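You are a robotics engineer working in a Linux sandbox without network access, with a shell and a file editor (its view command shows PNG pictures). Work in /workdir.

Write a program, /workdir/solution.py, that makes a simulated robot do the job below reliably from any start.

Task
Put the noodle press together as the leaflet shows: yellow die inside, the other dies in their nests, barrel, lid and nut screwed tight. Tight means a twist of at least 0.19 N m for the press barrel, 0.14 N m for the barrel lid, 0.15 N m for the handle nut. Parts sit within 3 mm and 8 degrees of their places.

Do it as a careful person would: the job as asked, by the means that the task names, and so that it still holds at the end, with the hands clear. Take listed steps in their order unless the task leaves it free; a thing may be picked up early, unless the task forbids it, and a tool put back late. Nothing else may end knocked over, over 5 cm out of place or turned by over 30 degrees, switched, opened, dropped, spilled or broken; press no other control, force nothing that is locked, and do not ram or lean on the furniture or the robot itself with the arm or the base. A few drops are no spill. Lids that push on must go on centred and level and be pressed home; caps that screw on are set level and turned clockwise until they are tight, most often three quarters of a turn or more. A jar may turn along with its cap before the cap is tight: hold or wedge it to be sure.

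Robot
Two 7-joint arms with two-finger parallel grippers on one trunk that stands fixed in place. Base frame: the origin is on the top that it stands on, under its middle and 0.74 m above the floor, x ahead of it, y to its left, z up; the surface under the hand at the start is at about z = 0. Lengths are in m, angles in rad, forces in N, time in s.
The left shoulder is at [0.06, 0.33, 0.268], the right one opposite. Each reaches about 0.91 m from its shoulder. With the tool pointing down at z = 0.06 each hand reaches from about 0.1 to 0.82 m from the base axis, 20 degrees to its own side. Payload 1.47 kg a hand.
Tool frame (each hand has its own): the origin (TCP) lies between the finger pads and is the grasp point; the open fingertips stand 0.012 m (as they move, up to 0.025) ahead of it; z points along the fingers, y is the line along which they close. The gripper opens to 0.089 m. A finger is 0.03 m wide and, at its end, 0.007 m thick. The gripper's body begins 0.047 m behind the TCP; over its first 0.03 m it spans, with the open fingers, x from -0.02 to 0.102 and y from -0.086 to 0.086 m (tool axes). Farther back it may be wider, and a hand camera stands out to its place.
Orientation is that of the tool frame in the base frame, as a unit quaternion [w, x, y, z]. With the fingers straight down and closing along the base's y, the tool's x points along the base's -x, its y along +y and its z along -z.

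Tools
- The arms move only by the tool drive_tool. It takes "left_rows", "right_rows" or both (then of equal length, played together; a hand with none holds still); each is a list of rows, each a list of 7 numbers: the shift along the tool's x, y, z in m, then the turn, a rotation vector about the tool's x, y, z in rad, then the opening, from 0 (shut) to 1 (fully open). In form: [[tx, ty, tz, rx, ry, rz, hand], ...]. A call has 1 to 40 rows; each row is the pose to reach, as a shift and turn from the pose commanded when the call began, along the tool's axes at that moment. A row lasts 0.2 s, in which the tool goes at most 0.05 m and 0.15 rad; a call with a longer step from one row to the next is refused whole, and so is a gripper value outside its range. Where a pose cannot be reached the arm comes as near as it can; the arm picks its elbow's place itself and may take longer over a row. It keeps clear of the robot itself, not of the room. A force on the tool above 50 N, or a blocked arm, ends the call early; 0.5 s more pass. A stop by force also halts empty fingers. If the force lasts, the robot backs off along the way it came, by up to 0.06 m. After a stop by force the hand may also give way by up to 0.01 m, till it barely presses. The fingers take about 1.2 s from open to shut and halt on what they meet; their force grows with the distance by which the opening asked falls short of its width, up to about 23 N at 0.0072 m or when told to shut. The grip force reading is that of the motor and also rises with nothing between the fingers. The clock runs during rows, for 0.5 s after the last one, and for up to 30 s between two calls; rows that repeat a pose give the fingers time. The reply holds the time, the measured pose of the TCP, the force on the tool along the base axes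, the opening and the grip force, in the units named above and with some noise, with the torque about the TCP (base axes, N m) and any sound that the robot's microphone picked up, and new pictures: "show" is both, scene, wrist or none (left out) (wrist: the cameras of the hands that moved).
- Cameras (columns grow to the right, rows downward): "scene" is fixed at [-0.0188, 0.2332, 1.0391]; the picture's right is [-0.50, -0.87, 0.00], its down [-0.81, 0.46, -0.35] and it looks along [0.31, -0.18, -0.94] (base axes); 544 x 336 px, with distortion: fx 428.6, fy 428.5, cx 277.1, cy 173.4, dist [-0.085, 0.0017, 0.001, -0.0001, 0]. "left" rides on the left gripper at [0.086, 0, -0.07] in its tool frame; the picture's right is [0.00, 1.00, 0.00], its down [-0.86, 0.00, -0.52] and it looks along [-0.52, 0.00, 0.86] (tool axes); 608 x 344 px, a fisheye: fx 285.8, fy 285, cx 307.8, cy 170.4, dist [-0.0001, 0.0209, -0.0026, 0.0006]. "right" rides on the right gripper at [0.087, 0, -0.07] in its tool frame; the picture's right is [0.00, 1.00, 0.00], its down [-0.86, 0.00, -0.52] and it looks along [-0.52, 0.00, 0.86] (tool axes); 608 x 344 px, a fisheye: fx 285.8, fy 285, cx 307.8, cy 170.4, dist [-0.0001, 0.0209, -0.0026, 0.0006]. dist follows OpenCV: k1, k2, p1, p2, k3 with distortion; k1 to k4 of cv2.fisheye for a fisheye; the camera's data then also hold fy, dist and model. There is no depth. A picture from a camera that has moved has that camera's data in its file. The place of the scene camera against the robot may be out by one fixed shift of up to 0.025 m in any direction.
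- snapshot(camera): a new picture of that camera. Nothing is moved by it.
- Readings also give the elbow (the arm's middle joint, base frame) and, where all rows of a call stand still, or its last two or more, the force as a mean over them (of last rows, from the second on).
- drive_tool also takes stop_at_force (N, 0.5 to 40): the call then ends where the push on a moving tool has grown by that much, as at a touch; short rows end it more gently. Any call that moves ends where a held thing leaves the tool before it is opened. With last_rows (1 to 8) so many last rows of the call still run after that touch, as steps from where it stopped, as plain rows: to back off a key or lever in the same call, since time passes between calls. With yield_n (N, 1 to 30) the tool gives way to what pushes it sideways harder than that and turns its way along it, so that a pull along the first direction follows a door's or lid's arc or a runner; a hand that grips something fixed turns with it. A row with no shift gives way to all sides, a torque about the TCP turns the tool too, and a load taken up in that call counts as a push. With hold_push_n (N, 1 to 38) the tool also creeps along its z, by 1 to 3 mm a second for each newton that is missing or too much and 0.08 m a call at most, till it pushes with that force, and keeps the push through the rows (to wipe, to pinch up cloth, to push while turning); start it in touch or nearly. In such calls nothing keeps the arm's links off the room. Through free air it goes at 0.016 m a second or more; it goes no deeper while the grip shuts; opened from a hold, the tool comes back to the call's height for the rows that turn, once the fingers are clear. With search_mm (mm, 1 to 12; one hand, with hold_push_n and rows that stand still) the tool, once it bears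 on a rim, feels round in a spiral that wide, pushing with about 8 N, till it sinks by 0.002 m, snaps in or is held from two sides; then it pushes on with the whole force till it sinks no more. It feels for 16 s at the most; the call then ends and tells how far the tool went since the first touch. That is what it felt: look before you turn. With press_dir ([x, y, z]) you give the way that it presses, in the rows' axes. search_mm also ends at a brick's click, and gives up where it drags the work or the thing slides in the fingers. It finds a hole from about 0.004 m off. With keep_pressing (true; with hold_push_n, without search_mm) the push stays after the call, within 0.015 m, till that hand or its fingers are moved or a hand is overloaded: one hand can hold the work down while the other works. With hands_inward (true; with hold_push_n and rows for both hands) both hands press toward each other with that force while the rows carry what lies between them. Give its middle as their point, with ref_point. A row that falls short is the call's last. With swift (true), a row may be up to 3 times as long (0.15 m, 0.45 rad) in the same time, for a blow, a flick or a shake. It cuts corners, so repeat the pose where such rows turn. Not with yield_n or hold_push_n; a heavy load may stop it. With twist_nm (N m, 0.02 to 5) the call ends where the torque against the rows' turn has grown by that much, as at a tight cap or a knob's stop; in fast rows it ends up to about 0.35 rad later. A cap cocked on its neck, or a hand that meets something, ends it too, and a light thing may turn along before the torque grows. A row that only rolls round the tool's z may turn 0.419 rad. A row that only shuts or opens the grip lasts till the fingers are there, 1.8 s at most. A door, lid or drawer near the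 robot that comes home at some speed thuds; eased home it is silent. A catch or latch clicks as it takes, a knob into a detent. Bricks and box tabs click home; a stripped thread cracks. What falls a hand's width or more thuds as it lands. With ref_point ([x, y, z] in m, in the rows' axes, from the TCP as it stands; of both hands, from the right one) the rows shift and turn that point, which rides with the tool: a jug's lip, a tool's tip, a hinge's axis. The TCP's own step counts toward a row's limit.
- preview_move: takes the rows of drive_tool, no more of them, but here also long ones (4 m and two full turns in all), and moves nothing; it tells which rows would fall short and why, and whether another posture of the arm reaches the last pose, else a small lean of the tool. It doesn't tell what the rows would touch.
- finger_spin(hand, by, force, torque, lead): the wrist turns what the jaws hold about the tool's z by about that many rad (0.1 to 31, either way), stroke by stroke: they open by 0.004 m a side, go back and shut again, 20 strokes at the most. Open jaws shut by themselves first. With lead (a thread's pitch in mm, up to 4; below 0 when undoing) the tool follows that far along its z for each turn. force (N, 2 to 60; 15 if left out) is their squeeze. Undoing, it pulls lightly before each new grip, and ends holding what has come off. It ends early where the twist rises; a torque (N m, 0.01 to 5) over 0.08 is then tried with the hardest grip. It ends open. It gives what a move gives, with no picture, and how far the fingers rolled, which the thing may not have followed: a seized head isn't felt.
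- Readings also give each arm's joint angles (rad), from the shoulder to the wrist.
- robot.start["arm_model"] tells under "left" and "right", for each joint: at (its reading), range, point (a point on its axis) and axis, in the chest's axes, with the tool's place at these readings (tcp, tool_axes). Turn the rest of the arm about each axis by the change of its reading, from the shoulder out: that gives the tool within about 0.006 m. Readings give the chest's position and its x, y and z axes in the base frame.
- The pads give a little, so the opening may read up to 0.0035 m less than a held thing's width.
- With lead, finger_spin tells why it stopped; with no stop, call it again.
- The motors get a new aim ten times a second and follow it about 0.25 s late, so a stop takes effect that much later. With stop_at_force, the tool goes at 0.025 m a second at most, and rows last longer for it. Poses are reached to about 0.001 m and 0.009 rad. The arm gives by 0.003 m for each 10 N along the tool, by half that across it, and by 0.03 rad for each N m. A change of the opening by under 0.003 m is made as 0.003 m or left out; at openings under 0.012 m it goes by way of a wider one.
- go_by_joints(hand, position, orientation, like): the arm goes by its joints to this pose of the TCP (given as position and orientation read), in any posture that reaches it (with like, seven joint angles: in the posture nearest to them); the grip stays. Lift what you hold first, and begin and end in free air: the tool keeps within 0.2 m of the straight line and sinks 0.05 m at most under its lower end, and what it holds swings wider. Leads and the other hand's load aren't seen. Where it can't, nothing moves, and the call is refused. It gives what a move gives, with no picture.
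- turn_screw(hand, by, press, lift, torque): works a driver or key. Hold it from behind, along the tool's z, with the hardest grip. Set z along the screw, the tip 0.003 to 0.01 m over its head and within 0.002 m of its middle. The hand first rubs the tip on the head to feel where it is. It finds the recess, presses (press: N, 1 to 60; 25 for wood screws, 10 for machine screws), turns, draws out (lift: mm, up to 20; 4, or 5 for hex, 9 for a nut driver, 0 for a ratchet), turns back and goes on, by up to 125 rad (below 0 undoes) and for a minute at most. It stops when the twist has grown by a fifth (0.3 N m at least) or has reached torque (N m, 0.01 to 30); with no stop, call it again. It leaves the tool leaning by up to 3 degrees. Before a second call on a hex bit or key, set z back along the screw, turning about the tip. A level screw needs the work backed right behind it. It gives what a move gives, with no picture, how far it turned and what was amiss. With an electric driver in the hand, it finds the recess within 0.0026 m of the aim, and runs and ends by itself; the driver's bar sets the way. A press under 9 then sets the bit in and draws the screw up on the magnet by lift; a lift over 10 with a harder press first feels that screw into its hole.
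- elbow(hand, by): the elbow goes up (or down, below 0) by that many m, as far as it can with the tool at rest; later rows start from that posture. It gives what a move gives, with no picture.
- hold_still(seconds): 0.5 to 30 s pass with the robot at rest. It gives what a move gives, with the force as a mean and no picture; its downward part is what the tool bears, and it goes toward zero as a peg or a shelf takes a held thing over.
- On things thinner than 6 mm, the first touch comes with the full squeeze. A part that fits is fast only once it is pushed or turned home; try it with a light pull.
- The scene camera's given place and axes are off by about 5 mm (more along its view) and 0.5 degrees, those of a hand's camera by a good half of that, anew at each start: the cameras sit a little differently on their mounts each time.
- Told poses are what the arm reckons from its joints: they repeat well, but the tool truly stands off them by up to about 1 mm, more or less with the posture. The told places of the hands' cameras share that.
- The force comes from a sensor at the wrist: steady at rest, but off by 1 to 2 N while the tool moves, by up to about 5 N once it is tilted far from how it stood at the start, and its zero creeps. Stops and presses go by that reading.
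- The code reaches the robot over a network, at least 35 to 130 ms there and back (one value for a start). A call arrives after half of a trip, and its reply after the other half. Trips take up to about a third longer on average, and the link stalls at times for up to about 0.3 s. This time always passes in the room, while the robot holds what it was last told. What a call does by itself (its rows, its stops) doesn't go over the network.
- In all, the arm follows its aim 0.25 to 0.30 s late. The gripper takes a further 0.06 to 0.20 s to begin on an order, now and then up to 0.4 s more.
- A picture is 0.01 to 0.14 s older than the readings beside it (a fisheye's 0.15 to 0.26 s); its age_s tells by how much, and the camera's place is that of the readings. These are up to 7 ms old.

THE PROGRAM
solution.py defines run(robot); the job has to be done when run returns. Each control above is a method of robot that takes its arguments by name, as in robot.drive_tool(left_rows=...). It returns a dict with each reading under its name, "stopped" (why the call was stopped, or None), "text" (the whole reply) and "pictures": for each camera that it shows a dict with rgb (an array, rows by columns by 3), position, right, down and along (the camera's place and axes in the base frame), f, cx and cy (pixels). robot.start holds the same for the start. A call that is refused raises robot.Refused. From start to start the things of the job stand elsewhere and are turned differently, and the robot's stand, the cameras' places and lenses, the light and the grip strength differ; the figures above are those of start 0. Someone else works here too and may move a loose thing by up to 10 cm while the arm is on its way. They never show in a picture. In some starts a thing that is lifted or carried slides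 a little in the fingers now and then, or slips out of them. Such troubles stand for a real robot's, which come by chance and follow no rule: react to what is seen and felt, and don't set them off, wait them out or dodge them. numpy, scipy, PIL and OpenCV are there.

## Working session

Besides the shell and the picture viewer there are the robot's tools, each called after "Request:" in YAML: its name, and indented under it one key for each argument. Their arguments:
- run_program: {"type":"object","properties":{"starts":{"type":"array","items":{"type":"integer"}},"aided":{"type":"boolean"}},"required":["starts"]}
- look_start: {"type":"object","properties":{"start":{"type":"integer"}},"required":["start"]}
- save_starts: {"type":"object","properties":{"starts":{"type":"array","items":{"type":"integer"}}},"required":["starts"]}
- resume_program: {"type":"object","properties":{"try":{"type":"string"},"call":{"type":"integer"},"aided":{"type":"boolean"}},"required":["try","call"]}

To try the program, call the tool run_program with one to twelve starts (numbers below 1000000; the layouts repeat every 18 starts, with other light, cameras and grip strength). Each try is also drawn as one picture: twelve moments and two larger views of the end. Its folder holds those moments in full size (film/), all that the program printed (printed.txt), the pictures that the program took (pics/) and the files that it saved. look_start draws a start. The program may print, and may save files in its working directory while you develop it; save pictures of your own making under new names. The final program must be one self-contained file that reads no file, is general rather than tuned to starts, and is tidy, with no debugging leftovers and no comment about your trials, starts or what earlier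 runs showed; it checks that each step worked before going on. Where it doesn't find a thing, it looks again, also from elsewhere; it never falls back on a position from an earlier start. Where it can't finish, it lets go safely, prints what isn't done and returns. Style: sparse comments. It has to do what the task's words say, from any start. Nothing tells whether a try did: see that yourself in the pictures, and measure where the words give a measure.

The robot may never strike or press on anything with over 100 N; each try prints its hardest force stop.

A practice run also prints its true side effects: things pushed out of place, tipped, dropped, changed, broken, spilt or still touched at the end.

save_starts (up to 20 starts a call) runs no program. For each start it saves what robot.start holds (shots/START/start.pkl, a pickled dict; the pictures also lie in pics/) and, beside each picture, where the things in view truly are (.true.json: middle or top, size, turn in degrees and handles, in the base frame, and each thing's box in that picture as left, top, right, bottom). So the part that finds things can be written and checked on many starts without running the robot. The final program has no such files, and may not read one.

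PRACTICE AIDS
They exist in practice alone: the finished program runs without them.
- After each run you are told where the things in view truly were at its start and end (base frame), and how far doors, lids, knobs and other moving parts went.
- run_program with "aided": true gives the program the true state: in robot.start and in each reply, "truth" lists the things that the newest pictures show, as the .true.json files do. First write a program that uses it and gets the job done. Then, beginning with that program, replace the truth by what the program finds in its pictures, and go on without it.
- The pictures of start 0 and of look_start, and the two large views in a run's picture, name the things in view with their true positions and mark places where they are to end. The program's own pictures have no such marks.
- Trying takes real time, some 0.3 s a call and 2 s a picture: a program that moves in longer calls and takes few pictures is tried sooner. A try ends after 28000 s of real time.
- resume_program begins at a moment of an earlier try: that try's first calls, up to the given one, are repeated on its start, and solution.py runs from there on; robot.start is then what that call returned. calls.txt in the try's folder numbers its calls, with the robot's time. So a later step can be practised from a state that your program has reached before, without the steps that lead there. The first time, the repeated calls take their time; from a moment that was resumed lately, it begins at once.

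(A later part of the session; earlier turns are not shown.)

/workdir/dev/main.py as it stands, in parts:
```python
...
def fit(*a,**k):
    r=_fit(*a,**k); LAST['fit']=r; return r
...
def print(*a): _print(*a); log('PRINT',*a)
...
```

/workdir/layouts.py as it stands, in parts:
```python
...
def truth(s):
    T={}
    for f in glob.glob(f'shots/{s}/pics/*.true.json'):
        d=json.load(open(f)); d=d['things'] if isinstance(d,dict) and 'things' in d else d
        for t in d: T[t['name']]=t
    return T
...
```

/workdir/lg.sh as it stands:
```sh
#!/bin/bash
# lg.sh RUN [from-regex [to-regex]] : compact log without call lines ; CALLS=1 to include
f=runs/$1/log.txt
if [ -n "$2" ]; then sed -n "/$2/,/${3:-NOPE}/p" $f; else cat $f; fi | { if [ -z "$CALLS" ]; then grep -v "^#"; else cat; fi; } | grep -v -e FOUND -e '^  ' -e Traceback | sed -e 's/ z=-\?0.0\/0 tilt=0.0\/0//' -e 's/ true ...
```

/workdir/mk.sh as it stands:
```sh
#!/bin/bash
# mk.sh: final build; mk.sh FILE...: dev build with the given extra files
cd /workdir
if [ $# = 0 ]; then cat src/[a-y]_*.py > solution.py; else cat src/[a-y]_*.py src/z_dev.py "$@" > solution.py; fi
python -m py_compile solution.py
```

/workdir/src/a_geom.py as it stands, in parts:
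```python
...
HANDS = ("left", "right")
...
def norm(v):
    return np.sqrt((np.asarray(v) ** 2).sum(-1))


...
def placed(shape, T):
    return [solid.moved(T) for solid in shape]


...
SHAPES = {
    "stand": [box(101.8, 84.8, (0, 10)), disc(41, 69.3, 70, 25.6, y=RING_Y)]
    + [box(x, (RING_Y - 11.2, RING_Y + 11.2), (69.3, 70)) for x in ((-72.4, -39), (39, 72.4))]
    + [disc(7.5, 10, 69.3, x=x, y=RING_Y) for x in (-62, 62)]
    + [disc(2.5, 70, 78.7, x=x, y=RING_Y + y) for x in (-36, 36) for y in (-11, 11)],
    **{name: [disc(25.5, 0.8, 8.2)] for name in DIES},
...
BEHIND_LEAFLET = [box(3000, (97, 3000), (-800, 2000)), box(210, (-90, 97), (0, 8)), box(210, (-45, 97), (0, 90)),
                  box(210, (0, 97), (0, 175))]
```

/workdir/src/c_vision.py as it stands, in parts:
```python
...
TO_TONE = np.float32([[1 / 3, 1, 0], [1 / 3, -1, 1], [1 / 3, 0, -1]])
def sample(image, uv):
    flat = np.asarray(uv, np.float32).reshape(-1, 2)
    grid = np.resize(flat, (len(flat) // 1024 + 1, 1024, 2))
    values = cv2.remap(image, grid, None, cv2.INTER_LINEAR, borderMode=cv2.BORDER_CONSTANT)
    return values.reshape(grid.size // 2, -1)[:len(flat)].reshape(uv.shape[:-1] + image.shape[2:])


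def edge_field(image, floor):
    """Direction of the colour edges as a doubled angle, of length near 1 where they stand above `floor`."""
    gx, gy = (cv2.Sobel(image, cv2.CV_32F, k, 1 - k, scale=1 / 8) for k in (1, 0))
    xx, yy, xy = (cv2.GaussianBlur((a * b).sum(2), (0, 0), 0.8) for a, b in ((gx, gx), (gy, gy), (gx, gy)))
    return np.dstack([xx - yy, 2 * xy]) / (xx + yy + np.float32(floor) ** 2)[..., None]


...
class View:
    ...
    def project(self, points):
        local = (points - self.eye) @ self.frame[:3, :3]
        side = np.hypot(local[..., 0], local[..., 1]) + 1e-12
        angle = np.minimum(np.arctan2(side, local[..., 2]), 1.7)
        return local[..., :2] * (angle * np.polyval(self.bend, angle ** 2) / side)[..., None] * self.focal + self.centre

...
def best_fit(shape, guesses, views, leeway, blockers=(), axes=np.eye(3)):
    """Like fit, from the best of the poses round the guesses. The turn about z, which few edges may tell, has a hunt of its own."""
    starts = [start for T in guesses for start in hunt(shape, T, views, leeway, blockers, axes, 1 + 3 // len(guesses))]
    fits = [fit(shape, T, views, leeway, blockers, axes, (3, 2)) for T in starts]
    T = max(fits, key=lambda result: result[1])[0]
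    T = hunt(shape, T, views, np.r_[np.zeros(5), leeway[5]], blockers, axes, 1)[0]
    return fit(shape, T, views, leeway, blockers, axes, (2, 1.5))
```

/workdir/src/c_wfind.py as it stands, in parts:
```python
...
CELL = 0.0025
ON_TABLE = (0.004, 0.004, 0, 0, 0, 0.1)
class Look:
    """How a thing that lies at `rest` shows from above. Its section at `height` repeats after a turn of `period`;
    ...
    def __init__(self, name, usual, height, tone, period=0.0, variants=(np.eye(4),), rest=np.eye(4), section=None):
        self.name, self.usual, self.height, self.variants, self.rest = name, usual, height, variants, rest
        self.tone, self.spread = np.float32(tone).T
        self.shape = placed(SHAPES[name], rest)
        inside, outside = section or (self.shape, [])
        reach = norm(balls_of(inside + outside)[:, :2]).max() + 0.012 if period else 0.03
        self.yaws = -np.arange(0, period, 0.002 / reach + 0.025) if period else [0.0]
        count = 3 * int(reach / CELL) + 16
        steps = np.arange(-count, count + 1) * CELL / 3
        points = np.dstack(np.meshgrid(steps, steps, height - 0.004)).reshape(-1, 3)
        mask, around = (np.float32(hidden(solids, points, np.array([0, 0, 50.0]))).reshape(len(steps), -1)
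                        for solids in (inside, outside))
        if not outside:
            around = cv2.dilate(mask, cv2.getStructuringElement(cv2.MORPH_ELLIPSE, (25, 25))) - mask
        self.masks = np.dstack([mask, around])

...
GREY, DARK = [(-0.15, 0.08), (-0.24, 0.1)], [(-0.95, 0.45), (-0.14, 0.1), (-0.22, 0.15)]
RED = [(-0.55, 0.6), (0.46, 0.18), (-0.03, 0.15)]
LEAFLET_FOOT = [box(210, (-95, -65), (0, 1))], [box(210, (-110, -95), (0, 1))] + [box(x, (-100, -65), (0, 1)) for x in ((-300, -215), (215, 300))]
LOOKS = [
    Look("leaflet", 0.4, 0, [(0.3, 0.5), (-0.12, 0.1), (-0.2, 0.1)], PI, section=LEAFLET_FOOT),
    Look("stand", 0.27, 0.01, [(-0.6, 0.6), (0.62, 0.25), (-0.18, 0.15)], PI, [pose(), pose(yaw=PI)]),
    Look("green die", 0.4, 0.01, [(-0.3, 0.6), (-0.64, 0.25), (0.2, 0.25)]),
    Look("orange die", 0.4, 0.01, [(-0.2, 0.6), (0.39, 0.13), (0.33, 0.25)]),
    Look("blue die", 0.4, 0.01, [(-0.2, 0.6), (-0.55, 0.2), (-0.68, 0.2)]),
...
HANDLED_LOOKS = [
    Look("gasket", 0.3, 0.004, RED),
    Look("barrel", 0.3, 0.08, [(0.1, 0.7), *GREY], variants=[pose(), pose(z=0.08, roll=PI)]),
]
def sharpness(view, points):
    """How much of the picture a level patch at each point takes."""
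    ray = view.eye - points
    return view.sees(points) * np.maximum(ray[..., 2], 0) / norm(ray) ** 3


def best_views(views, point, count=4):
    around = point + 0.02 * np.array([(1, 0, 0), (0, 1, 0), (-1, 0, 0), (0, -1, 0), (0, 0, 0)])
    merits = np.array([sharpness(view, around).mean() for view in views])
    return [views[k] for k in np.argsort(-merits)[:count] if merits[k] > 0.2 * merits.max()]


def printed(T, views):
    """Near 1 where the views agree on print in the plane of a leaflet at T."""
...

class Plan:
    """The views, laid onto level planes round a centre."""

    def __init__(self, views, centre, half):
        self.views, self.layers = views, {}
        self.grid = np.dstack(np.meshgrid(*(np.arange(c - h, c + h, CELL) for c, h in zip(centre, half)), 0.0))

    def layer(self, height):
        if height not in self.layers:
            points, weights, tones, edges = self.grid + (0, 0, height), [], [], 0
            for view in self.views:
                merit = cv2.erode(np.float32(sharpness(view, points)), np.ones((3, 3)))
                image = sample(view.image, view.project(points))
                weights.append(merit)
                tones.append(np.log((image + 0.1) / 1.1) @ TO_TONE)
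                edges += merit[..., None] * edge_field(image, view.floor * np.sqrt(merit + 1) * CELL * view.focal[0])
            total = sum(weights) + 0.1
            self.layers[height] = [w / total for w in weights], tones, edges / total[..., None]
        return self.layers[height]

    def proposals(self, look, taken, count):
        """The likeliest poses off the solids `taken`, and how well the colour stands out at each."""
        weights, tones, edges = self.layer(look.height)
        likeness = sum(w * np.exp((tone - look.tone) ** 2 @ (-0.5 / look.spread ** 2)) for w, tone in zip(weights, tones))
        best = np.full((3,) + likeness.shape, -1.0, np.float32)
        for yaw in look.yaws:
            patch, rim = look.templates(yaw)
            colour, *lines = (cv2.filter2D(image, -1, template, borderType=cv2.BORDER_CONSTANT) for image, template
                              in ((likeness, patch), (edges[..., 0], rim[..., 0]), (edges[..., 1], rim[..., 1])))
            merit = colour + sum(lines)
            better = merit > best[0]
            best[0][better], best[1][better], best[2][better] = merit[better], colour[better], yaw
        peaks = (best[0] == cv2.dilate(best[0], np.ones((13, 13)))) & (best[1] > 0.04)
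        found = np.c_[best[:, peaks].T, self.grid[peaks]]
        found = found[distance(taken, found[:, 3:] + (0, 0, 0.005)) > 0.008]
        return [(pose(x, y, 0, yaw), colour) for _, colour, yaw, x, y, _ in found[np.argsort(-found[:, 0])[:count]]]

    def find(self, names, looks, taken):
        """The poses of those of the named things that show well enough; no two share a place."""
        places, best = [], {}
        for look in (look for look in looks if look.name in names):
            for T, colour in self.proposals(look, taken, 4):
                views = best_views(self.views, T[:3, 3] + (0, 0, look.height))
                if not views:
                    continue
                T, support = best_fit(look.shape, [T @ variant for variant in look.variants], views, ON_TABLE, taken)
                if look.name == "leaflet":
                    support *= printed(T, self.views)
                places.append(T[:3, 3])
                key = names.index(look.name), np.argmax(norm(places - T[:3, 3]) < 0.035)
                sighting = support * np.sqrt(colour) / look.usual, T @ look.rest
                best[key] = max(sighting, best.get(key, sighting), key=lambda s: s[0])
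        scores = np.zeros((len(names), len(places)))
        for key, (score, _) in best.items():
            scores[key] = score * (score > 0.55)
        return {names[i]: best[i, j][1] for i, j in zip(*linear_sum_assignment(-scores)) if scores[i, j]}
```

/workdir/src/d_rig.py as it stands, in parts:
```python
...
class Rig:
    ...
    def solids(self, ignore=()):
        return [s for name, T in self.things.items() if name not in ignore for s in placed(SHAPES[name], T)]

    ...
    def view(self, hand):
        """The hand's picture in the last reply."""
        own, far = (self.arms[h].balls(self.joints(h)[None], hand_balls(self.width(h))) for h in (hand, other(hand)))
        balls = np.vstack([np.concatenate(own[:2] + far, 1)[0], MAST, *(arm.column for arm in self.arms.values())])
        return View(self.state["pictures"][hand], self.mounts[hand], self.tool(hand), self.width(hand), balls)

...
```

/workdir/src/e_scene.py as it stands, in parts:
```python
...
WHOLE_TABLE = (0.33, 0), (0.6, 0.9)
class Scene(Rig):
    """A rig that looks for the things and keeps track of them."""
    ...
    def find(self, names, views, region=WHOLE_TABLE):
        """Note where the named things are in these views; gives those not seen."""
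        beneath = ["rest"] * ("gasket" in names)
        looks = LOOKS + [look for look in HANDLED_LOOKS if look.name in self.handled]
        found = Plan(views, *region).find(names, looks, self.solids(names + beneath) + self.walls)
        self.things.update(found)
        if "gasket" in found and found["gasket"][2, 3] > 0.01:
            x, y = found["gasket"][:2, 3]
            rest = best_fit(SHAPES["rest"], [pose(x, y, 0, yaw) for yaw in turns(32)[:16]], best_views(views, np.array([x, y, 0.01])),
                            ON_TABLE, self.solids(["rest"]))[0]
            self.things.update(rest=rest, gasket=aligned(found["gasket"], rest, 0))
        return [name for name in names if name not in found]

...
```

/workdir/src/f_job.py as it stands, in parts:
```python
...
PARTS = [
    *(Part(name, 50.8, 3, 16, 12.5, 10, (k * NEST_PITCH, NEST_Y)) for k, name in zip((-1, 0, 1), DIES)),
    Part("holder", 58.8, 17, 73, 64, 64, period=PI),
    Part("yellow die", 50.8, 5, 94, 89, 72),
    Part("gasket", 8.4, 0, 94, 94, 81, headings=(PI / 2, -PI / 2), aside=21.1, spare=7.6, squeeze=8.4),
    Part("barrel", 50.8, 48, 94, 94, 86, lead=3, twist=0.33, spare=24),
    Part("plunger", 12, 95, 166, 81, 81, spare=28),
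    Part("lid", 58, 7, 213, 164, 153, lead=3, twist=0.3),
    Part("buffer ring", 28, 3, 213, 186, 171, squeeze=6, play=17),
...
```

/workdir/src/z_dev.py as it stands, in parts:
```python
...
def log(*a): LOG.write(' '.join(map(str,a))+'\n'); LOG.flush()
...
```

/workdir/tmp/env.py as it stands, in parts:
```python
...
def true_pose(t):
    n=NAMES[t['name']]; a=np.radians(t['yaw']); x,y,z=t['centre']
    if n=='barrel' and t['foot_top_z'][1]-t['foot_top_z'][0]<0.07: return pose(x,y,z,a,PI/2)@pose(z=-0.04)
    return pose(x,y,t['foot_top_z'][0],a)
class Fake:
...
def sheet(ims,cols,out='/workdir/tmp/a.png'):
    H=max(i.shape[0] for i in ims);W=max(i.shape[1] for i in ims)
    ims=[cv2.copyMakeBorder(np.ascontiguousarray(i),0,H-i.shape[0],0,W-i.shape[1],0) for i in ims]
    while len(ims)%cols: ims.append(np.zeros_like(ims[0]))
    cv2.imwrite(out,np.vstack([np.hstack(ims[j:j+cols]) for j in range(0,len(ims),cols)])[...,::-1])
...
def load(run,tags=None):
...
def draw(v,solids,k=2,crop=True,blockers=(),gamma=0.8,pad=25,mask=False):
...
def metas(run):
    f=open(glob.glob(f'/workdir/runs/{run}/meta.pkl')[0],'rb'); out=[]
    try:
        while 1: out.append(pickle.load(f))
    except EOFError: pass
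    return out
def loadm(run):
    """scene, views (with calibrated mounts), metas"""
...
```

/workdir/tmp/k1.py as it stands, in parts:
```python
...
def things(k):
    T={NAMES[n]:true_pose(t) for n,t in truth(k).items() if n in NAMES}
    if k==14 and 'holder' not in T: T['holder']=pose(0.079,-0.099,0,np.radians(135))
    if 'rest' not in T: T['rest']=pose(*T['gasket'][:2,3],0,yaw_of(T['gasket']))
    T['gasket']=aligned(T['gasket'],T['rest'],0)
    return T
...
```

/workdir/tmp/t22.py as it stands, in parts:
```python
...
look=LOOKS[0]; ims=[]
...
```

```bash
cd /workdir && cat tmp/t22.py; cat > tmp/v5.py <<'EOF'
exec(open('/workdir/tmp/env.py').read())
r,V,M=loadm('028_start13')
V=[v for v in V if v.tag=='survey']; G=V[-1].truth; th=M[0]['things']
P=Plan(V,*WHOLE_TABLE); look=[l for l in LOOKS if l.name=='handle'][0]
taken=placed(SHAPES['stand'],th['stand'])+placed(BEHIND_LEAFLET,th['leaflet'])
ims=[]
for T,c in P.proposals(look,taken,6):
    vs=best_views(V,T[:3,3]+(0,0,.01))
    T2,s=best_fit(look.shape,[T],vs,ON_TABLE,taken)
    print(T2[:2,3],round(float(c),2),round(s,2),round(s*c**.5/look.usual,2),len(vs))
print(G['handle'][:2,3],th['handle'][:2,3])
for T in (th['handle'],G['handle']):
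    ims+=[draw(v,[placed(look.shape,T)],k=1,crop=False) for v in best_views(V,T[:3,3])[:2]]
sheet(ims,2)
EOF
OMP_NUM_THREADS=1 python tmp/v5.py
```

```text
exec(open('/workdir/tmp/env.py').read())
from layouts import truth
look=LOOKS[0]; ims=[]
def agreement(T,views):
    face=carry(T@BOARD,np.dstack(np.meshgrid(np.arange(-0.2,0.2,0.004),np.arange(0.01,0.29,0.004),0.0)))
    marks=[]
    for v in views:
        grey=sample(v.image,v.project(face)).mean(2)
        m=cv2.GaussianBlur(grey,(0,0),1.5)-cv2.GaussianBlur(grey,(0,0),5)
        marks.append(m*cv2.erode(np.uint8(v.sees(face)),np.ones((9,9))))
    marks=np.array(marks).reshape(len(views),-1); C=marks@marks.T
    return (C.sum()-np.trace(C))/marks.shape[1], (C.sum()-np.trace(C))/np.trace(C)
for k in [0, 2, 4, 6, 9, 10, 12, 14, 16, 27][int(sys.argv[1])::2]:
    r,V=load(f'023_start{k}'); G=true_pose(truth(k%18)['leaflet'])
    P=Plan(V,*WHOLE_TABLE); out=[]
    for T,c in P.proposals(look,[],4):
        vs=best_views(V,T[:3,3])
        if not vs: continue
        T2,s=best_fit(look.shape,[T],vs,ON_TABLE,[]); a,b=agreement(T2,V)
        out.append(f"{'*' if norm((T2-G)[:2,3])<0.02 else ' '}{s*c**.5/look.usual:.2f} a{1000*a:.1f} b{b:.2f}")
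    print(k,' | '.join(out),flush=True)
[ 0.437 -0.398] 0.5 0.52 0.87 4
[0.1   0.821] 0.33 0.42 0.57 2
[0.169 0.742] 0.17 0.4 0.39 3
[0.749 0.631] 0.1 0.32 0.24 4
[0.493 0.883] 0.4 0.24 0.36 1
[0.348 0.882] 0.34 0.29 0.4 1
[ 0.437 -0.397] [0.138 0.766]
```

View /workdir/tmp/a.png

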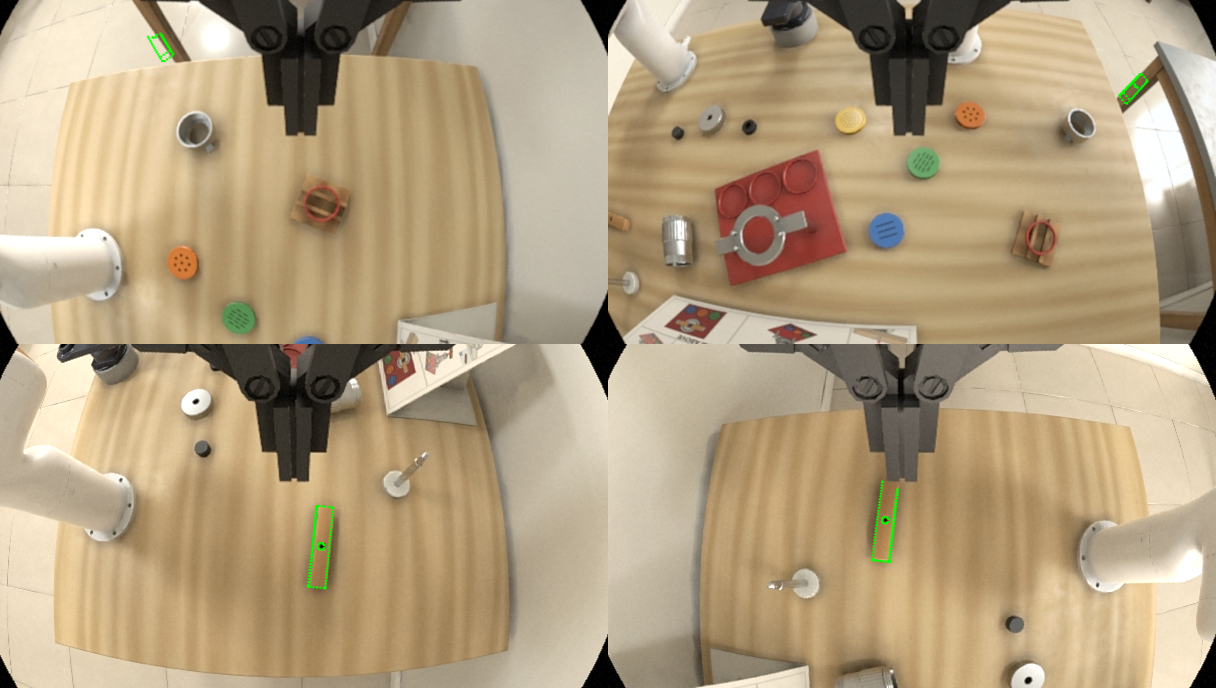

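```bash
cd /workdir && cat tmp/cal.py | head -30; python - <<'EOF'
p='src/c_wfind.py'; s=open(p).read()
old=s[s.index("    def proposals(self"):s.index("        best = np.full((3,)")]
new='''    def likeness(self, height, tone):
        weights, tones, _ = self.layer(height)
        middle, spread = np.float32(tone).T
        return sum(w * np.exp((seen - middle) ** 2 @ (-0.5 / spread ** 2)) for w, seen in zip(weights, tones))

    def proposals(self, look, taken, count):
        """The likeliest poses on the table and off the solids `taken`, and how well the colour stands out at each."""
        weights, _, edges = self.layer(look.height)
        likeness, window = self.likeness(look.height, look.tone), (len(look.masks) // 3 + 12,) * 2
        on_table = cv2.blur(self.likeness(look.height, TABLE), window) > 0.25 * cv2.blur(sum(weights), window)
'''
s=s.replace(old,new)
s=s.replace("& (best[1] > 0.04)","& (best[1] > 0.04) & on_table")
s=s.replace('''        self.name, self.usual, self.height, self.variants, self.rest = name, usual, height, variants, rest
        self.tone, self.spread = np.float32(tone).T
''','''        self.name, self.usual, self.height, self.tone, self.variants, self.rest = name, usual, height, tone, variants, rest
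''')
s=s.replace("RED = [(-0.55, 0.6), (0.46, 0.18), (-0.03, 0.15)]","RED, TABLE = [(-0.55, 0.6), (0.46, 0.18), (-0.03, 0.15)], [(0, 0.6), (0, 0.07), (0, 0.1)]")
open(p,'w').write(s)
EOF
cat > tmp/e3.py <<'EOF'
exec(open('/workdir/tmp/env.py').read())
def data(run):
    if os.path.exists(f'/workdir/runs/{run}/meta.pkl') and metas(run):
        r,V,M=loadm(run); V=[v for v in V if v.tag=='survey']
    else:
        r,V=load(run,('survey','calib')); G=V[0].truth if 'stand' in V[0].truth else V[-1].truth
        for h in HANDS:
            own=[v for v in V if v.hand==h and v.tag=='calib']
            if own: fit(SHAPES['stand'],G['stand'],own,(0.01,0.01,0.0005,0.002,0.002,0.05),reaches=(8,5,3,2,1.5),mount=r.mounts[h])
    G={}
    for v in V[::-1]: G={**v.truth,**G} if False else {**G,**v.truth}
    return V,G
res={}
for run in sys.argv[2:]:
    V,G=data(run); P=Plan(V,*WHOLE_TABLE)
    taken=placed(SHAPES['stand'],G['stand'])+placed(BEHIND_LEAFLET,G['leaflet'])+placed(SHAPES['leaflet'],G['leaflet'])
    mid={p.name:p.middle(G[p.name])[:2] for p in PARTS}
    for look in LOOKS[2:]:
        true,other_,false,err,wt,wf=0,0,0,0,0,0
        w=(len(look.masks)//3+12,)*2; wood=cv2.blur(P.likeness(look.height,TABLE),w)/(cv2.blur(sum(P.layer(look.height)[0]),w)+1e-6)
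        for T,c in P.proposals(look,taken,4):
            vs=best_views(V,T[:3,3]+(0,0,look.height))
            if not vs: continue
            sh=wood.ravel()[norm(P.grid.reshape(-1,3)-T[:3,3]).argmin()]
            T,s=best_fit(look.shape,[T@v for v in look.variants],vs,ON_TABLE,taken); s=s*c**.5/look.usual
            d={n:norm(m-T[:2,3]) for n,m in mid.items()}; n=min(d,key=d.get)
            if n==look.name and d[n]<0.02:
                if s>true: true,err,wt=s,d[n],sh
            elif d[n]<0.045: other_=max(other_,s)
            elif s>false: false,wf=s,sh
        res.setdefault(look.name,[]).append((run,true,other_,false,1000*err,wt,wf))
pickle.dump(res,open(sys.argv[1],'wb'))
EOF
cat > tmp/e3r.py <<'EOF'
import pickle,sys,numpy as np
res={}
for f in sys.argv[1:]:
    for n,x in pickle.load(open(f,'rb')).items(): res.setdefault(n,[]).extend(x)
for n,x in res.items():
    A=np.array([a[1:] for a in x]); k=A[:,0].argmin(); j=A[:,2].argmax()
    print(f"{n:12} true {np.sort(A[:,0])[:3].round(2)} med {np.median(A[:,0]):.2f} ({x[k][0][2:]}) other {A[:,1].max():.2f} false {np.sort(A[:,2])[::-1][:2].round(2)} ({x[j][0][2:]} wood {A[j,5]:.2f}) err {A[:,3].max():.1f} wood {np.sort(A[:,4])[:2].round(2)}")
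EOF
export OMP_NUM_THREADS=1; (python tmp/e3.py tmp/a.pkl 019_start3 020_start21 020_start18 020_start2 020_start10 022_start37 022_start40 028_start13 028_start1 &  python tmp/e3.py tmp/b.pkl 022_start41 022_start42 022_start43 022_start52 022_start53 028_start11 028_start12 027_start13 027_start1; wait); python tmp/e3r.py tmp/a.pkl tmp/b.pkl
```

```text
RUNS=['019_start3','020_start21','020_start18','020_start2','020_start10']+[f'022_start{k}' for k in(37,40,41,42,43,52,53)]
def calibrated(run):
    r,V=load(run); T=[v for v in V if v.tag=='survey'][-1].truth['stand']
    for h in HANDS:
        vs=[v for v in V if v.hand==h and v.tag=='calib']
        fit(SHAPES['stand'],T,vs,(0.01,0.01,0.0005,0.002,0.002,0.05),reaches=(8,5,3,2,1.5),mount=r.mounts[h])
    return r,V
green die    true [0.96 1.03 1.16] med 1.26 (7_start13) other 0.00 false [0. 0.] (9_start3 wood 0.00) err 2.2 wood [0.63 0.63]
orange die   true [0.89 0.91 0.94] med 1.10 (0_start21) other 0.23 false [0.13 0.  ] (8_start1 wood 0.75) err 2.5 wood [0.59 0.59]
blue die     true [0.99 1.09 1.21] med 1.40 (0_start18) other 0.00 false [0. 0.] (9_start3 wood 0.00) err 2.2 wood [0.59 0.6 ]
yellow die   true [0.96 0.97 1.04] med 1.14 (8_start11) other 0.00 false [0.09 0.07] (2_start52 wood 0.27) err 2.7 wood [0.63 0.66]
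gasket       true [0.71 1.02 1.11] med 1.35 (0_start2) other 0.48 false [0.17 0.16] (2_start52 wood 0.27) err 2.3 wood [0.44 0.46]
plunger      true [0.83 0.88 0.89] med 0.98 (0_start2) other 0.24 false [0.49 0.43] (0_start2 wood 0.36) err 3.1 wood [0.55 0.57]
buffer ring  true [0.68 0.69 0.79] med 0.95 (0_start2) other 0.60 false [0.3  0.17] (2_start37 wood 0.75) err 2.1 wood [0.61 0.63]
nut          true [0.77 0.78 0.79] med 0.96 (0_start2) other 0.78 false [0.27 0.  ] (2_start52 wood 0.55) err 2.2 wood [0.68 0.75]
lid          true [0.78 0.88 0.88] med 1.07 (2_start53) other 0.53 false [0.32 0.  ] (2_start37 wood 0.45) err 2.2 wood [0.54 0.54]
holder       true [0.74 0.75 0.88] med 0.99 (2_start52) other 0.43 false [0.41 0.37] (9_start3 wood 0.61) err 2.4 wood [0.42 0.44]
barrel       true [0.68 0.74 0.75] med 0.89 (0_start18) other 0.52 false [0.62 0.61] (2_start53 wood 0.42) err 3.7 wood [0.56 0.57]
handle       true [0.67 0.69 0.78] med 0.93 (0_start2) other 0.00 false [0.76 0.24] (9_start3 wood 0.25) err 1.6 wood [0.69 0.71]
```

```bash
cd /workdir && sed -i 's/> 0.25 \* cv2.blur(sum(weights), window)/> 0.33 * cv2.blur(sum(weights), window)/' src/c_wfind.py && cat > tmp/e4.py <<'EOF'
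exec(open('/workdir/tmp/env.py').read())
from layouts import truth
look=LOOKS[0]
for run in sys.argv[1:]:
    k=int(run.split('start')[1]); r,V=load(run); V=V if run.startswith('023') else V[:2]
    if not run.startswith('023'): V+=[Scene(Fake(k)).view(h) for h in HANDS] if k<18 else []
    G=true_pose(truth(k%18)['leaflet'])
    P=Plan(V,*WHOLE_TABLE); out=[]
    w=(len(look.masks)//3+12,)*2; wood=cv2.blur(P.likeness(look.height,TABLE),w)/(cv2.blur(sum(P.layer(look.height)[0]),w)+1e-6)
    for T,c in P.proposals(look,[],4):
        vs=best_views(V,T[:3,3])
        if not vs: continue
        T2,s=best_fit(look.shape,[T],vs,ON_TABLE,[])
        out.append(f"{'*' if norm((T2-G)[:2,3])<0.02 else ' '}{s*c**.5/look.usual*printed(T2,V):.2f}")
    print(run,f'wood {wood.ravel()[norm(P.grid.reshape(-1,3)-G[:3,3]).argmin()]:.2f}',' | '.join(out),flush=True)
EOF
export OMP_NUM_THREADS=1; (python tmp/e4.py 023_start{0,2,4,6,9} 028_start{1,11} & python tmp/e4.py 023_start{10,12,14,16,27} 028_start{12,13}; wait)
```

```text
023_start10 wood 0.32  0.54 |  0.02 |  0.00 |  0.00
023_start0 wood 0.29  0.05 |  0.15 |  0.07 |  0.13
023_start12 wood 0.31  0.03 |  0.00 |  0.00 |  0.01
023_start2 wood 0.36 *0.92 |  0.63 |  0.00 |  0.00
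023_start14 wood 0.32  0.20 |  0.22 |  0.07 |  0.00
023_start4 wood 0.37 *1.07 |  0.46 |  0.48 |  0.02
023_start16 wood 0.32  0.41 |  0.02 |  0.01 |  0.03
023_start6 wood 0.32  0.61 |  0.05 |  0.00 |  0.00
023_start27 wood 0.37 *1.16 |  0.34 |  0.01 |  0.00
023_start9 wood 0.33 *0.78 |  0.00 |  0.00 |  0.01
028_start12 wood 0.32  0.03 |  0.00 |  0.00 |  0.02
028_start1 wood 0.34 *0.99 |  0.50 |  0.50 |  0.49
028_start11 wood 0.33 *1.07 |  0.46 |  0.00 |  0.03
028_start13 wood 0.33  0.01 |  0.01 |  0.00 |  0.00
```

```bash
cd /workdir && python - <<'EOF'
p='src/c_wfind.py'; s=open(p).read()
s=s.replace("& (best[1] > 0.04) & on_table",'& (best[1] > 0.04) & (on_table | (look.name == "leaflet"))')
open(p,'w').write(s)
EOF
export OMP_NUM_THREADS=1; (python tmp/e4.py 023_start{0,2,4,6,9} 028_start{1,11} & python tmp/e4.py 023_start{10,12,14,16,27} 028_start{12,13}; wait) | cut -c1-50 | paste - -; ./mk.sh dev/main.py
```

```text
023_start10 wood 0.32 *0.95 |  0.54 |  0.22 |  0.0	023_start0 wood 0.29 *0.92 |  0.05 |  0.46 |  0.41
023_start12 wood 0.31 *1.32 |  0.02 |  0.02 |  0.8	023_start2 wood 0.36 *0.92 |  0.63 |  0.00 |  0.43
023_start14 wood 0.32  0.00 | *0.99 |  0.49 |  0.2	023_start4 wood 0.37 *1.07 |  0.01 |  0.01 |  0.28
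023_start16 wood 0.32 *0.78 |  0.41 |  0.02 |  0.0	023_start6 wood 0.32 *1.24 |  0.61 |  0.17 |  0.00
023_start27 wood 0.37 *1.16 |  0.00 |  0.00 |  0.0	023_start9 wood 0.33 *0.78 |  0.01 |  0.00 |  0.54
028_start12 wood 0.32 *1.32 |  0.02 |  0.02 |  0.8	028_start1 wood 0.34 *0.99 |  0.50 |  0.50 |  0.01
028_start11 wood 0.33 *1.07 |  0.00 |  0.46 |  0.0	028_start13 wood 0.33 *1.33 |  0.59 |  0.00 |  0.0
```

Request:
run_program:
  starts: [0,2,3,4,5,6,7,8]
  aided: true

```text
start 0: the simulator could not run this start; take another

start 2: the simulator could not run this start; take another

start 3: the simulator could not run this start; take another

start 4: the simulator could not run this start; take another

start 5: the simulator could not run this start; take another

start 6: the simulator could not run this start; take another

start 7: the program ran to its end; ended at 1480 s after 520 calls; force stops 0; side effects: none; picture: runs/029_start7/film.png
truly, at the start (base frame, m): press stand middle [0.215, 0.015, 0.04], turned 100.0 degrees; thin noodle die middle [0.239, 0.266, 0.005], turned 131.0 degrees; flat noodle die middle [0.36, 0.389, 0.005], turned 78.0 degrees; thick noodle die middle [0.24, 0.557, 0.005], turned 166.0 degrees; wide noodle die middle [0.452, 0.095, 0.005], turned 149.0 degrees; die holder middle [0.43, 0.228, 0.015], turned -151.0 degrees; barrel gasket middle [0.474, 0.513, 0.017], turned -72.0 degrees; press plunger middle [0.328, -0.399, 0.066], turned 173.0 degrees; buffer ring middle [0.174, -0.168, 0.006], turned -12.0 degrees; press handle middle [0.323, -0.209, 0.008], turned -120.0 degrees; press barrel middle [0.42, -0.017, 0.028], turned 154.0 degrees; barrel lid middle [0.511, -0.208, 0.009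], turned -124.0 degrees; handle nut middle [0.493, -0.128, 0.009], turned -158.0 degrees; leaflet middle [0.641, 0.106, 0.133], turned -94.0 degrees; wooden rest middle [0.474, 0.513, 0.007], turned -72.0 degrees
truly, at the end (base frame, m): press stand middle [0.215, 0.015, 0.04], turned 100.0 degrees; flat noodle die middle [0.274, -0.04, 0.015], turned -68.0 degrees; thick noodle die middle [0.263, 0.023, 0.015], turned -161.0 degrees; wide noodle die middle [0.251, 0.086, 0.015], turned -167.0 degrees; die holder middle [0.178, 0.007, 0.079], turned -82.0 degrees; buffer ring middle [0.179, 0.007, 0.177], turned -28.0 degrees; press handle middle [0.179, 0.007, 0.195], turned -80.0 degrees; press barrel middle [0.178, 0.007, 0.126], turned -1.0 degrees; barrel lid middle [0.178, 0.007, 0.162], turned 14.0 degrees; handle nut middle [0.179, 0.007, 0.211], turned -172.0 degrees
the yellow die is not where it was

start 8: the simulator could not run this start; take another
```

```bash
cd /workdir; ls runs | tail -9; for d in runs/029_*; do echo $d $(ls $d) $(grep -c "^#" $d/log.txt 2>/dev/null); done; free -m; df -h /workdir | tail -1; du -sh runs; dmesg 2>/dev/null | tail -5; cat /sys/fs/cgroup/memory.events 2>/dev/null; ps aux --sort=-rss | head -5 | cut -c1-150
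```

```text
028_start13
029_start0
029_start2
029_start3
029_start4
029_start5
029_start6
029_start7
029_start8
runs/029_start0 log.txt meta.pkl pics printed.txt solution.py views.pkl 72
runs/029_start2 log.txt meta.pkl pics printed.txt solution.py views.pkl 62
runs/029_start3 log.txt meta.pkl pics printed.txt solution.py views.pkl 68
runs/029_start4 log.txt meta.pkl pics printed.txt solution.py views.pkl 63
runs/029_start5 log.txt meta.pkl pics printed.txt solution.py views.pkl 69
runs/029_start6 log.txt meta.pkl pics printed.txt solution.py views.pkl 64
runs/029_start7 calls.txt film film.png log.txt meta.pkl pics printed.txt solution.py views.pkl 520
runs/029_start8 log.txt meta.pkl pics printed.txt solution.py views.pkl 67
               total        used        free      shared  buff/cache   available
Mem:            3984         357        3581          13         267        3627
Swap:              0           0           0
/dev/vda        252G  3.2G   78G   4% /
1.7G	runs
USER       PID %CPU %MEM    VSZ   RSS TTY      STAT START   TIME COMMAND
root         1  0.4  0.3  65492 13600 ?        S<Ll 01:25   1:04 /process_api --firecracker-init --addr 0.0.0.0:2024 --max-ws-buffer-size 32768 --bloc
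agent    13600  0.0  0.1   7112  4216 ?        R    05:22   0:00 ps aux --sort=-rss
agent    13602  0.0  0.0   7696  3388 ?        S    05:22   0:00 cut -c1-150
```

```bash
cd /workdir && cat > tmp/m1.py <<'EOF'
exec(open('/workdir/tmp/env.py').read())
import resource
r,V,M=loadm('028_start1'); V=[v for v in V if v.tag=='survey']
print('before',resource.getrusage(0).ru_maxrss//1000,len(V))
r.things={k:M[0]['things'][k] for k in('stand','leaflet')}; t=time.time()
print(r.find([p.name for p in PARTS],V),time.time()-t); print('after',resource.getrusage(0).ru_maxrss//1000)
print(max(norm((r.things[p.name]-M[0]['things'][p.name])[:2,3]) for p in PARTS))
EOF
export OMP_NUM_THREADS=1; python tmp/m1.py; python - <<'EOF'
p='/workdir/src/c_wfind.py'; s=open(p).read()
a=s.index("class Plan:"); b=s.index("        best = np.full((3,)")
s=s[:a]+'''class Plan:
    """The views, laid onto level planes round a centre."""

    def __init__(self, views, looks, centre, half):
        self.views, self.looks, self.layers = views, looks, {}
        self.grid = np.dstack(np.meshgrid(*(np.arange(c - h, c + h, CELL) for c, h in zip(centre, half)), 0.0))

    def layer(self, height):
        """At this height: how well each place is seen, how like the table and each look it is, and its edges."""
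        if height not in self.layers:
            tones = {"table": TABLE, **{look: look.tone for look in self.looks if look.height == height}}
            points, total, edges, likeness = self.grid + (0, 0, height), 0.1, 0, dict.fromkeys(tones, 0)
            for view in self.views:
                merit = cv2.erode(np.float32(sharpness(view, points)), np.ones((3, 3)))
                image = sample(view.image, view.project(points))
                total += merit
                edges += merit[..., None] * edge_field(image, view.floor * np.sqrt(merit + 1) * CELL * view.focal[0])
                seen = np.log((image + 0.1) / 1.1) @ TO_TONE
                for key, tone in tones.items():
                    middle, spread = np.float32(tone).T
                    likeness[key] += merit * np.exp((seen - middle) ** 2 @ (-0.5 / spread ** 2))
            self.layers = {height: (1 - 0.1 / total, {key: like / total for key, like in likeness.items()}, edges / total[..., None])}
        return self.layers[height]

    def proposals(self, look, taken, count):
        """The likeliest poses on the table and off the solids `taken`, and how well the colour stands out at each."""
        seen, likenesses, edges = self.layer(look.height)
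        likeness, window = likenesses[look], (len(look.masks) // 3 + 12,) * 2
        on_table = cv2.blur(likenesses["table"], window) > 0.33 * cv2.blur(seen, window)
'''+s[b:]
s=s.replace('''    def find(self, names, looks, taken):''','''    def find(self, names, taken):''')
s=s.replace('''        for look in (look for look in looks if look.name in names):''','''        for look in sorted(self.looks, key=lambda look: look.height):''')
s=s.replace('Look("gasket", 0.3, 0.004, RED)','Look("gasket", 0.3, 0.01, RED)')
open(p,'w').write(s)
p='/workdir/src/e_scene.py'; s=open(p).read()
s=s.replace('''        looks = LOOKS + [look for look in HANDLED_LOOKS if look.name in self.handled]
        found = Plan(views, *region).find(names, looks, self.solids(names + beneath) + self.walls)''','''        looks = [look for look in LOOKS + HANDLED_LOOKS if look.name in names and (look in LOOKS or look.name in self.handled)]
        found = Plan(views, looks, *region).find(names, self.solids(names + beneath) + self.walls)''')
open(p,'w').write(s)
EOF
python tmp/m1.py; ./lg.sh 029_start7 | grep -e PRINT -e CHECK -e PUT | sed 's/yaw=[^ ]* //' | cut -c1-100
```

```text
before 427 20
[] 29.320024967193604
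after 613
0.0006079192362716674
before 427 20
[] 26.560888051986694
after 427
0.0006079192362716674
CHECK green die err=[-0.7,-0.5] z=10.0/10 tilt=0.0/0 s=0.68 off [1.4,1.7]
CHECK orange die err=[-0.6,-0.4] z=10.0/10 tilt=0.0/0 s=0.70 off [1.3,0.4]
CHECK blue die err=[0.6,-0.2] z=10.0/10 tilt=0.0/0 s=0.82 off [0.9,-0.6]
CHECK holder err=[1.0,0.3] z=64.0/64 tilt=0.0/0 s=0.55 off [-0.1,0.1]
PRINT the yellow die is not where it was
CHECK yellow die err=[0.5,-0.8] z=72.0/72 tilt=0.0/0 s=0.73 off [0.3,-0.2]
CHECK gasket err=[-1.0,-0.4] z=81.0/81 tilt=0.0/0 s=0.46 off [0.6,-0.6]
PUT barrel 0.3 [ 0.43   -0.0251  0.0523]
CHECK barrel err=[-1.1,0.4] z=94.0/94 tilt=0.0/0 s=0.47 off [0.0,0.6]
CHECK barrel err=[-0.2,-0.0] z=94.0/94 tilt=0.0/0 s=0.58 off [0.0,0.8]
CHECK barrel err=[0.4,0.3] z=86.0/86 tilt=0.0/0 s=0.58 off [-0.1,0.8]
CHECK plunger err=[0.6,-0.8] z=81.0/81 tilt=0.0/0 s=0.47 off [0.6,0.2]
CHECK lid err=[3.2,0.6] z=164.0/161 tilt=0.0/0 s=0.48 off [2.1,1.0]
CHECK lid err=[0.5,1.8] z=164.0/161 tilt=0.0/0 s=0.55 off [-0.5,1.8]
CHECK lid err=[0.9,-0.2] z=153.0/153 tilt=0.0/0 s=0.69 off [-0.3,0.0]
CHECK buffer ring err=[-0.7,-0.8] z=171.0/171 tilt=0.0/0 s=0.63 off [0.9,-0.5]
CHECK handle err=[-1.8,-0.6] z=187.0/187 tilt=0.0/0 s=0.64 off [-0.6,-0.0]
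CHECK nut err=[-2.1,-1.1] z=209.0/209 tilt=0.0/0 s=0.50 off [-1.1,-0.9]
CHECK nut err=[0.6,-0.3] z=209.0/209 tilt=0.0/0 s=0.63 off [-0.5,0.4]
CHECK nut err=[0.2,-0.2] z=203.0/203 tilt=0.0/0 s=0.74 off [0.0,-0.0]
```

```bash
cd /workdir && sed -i 's/Part("lid", 58, 7, 213, 164, 153, lead=3, twist=0.3)/Part("lid", 58, 7, 213, 161, 153, lead=3, twist=0.3, play=4)/' src/f_job.py && ./mk.sh dev/main.py
```

```text
(no output)
```

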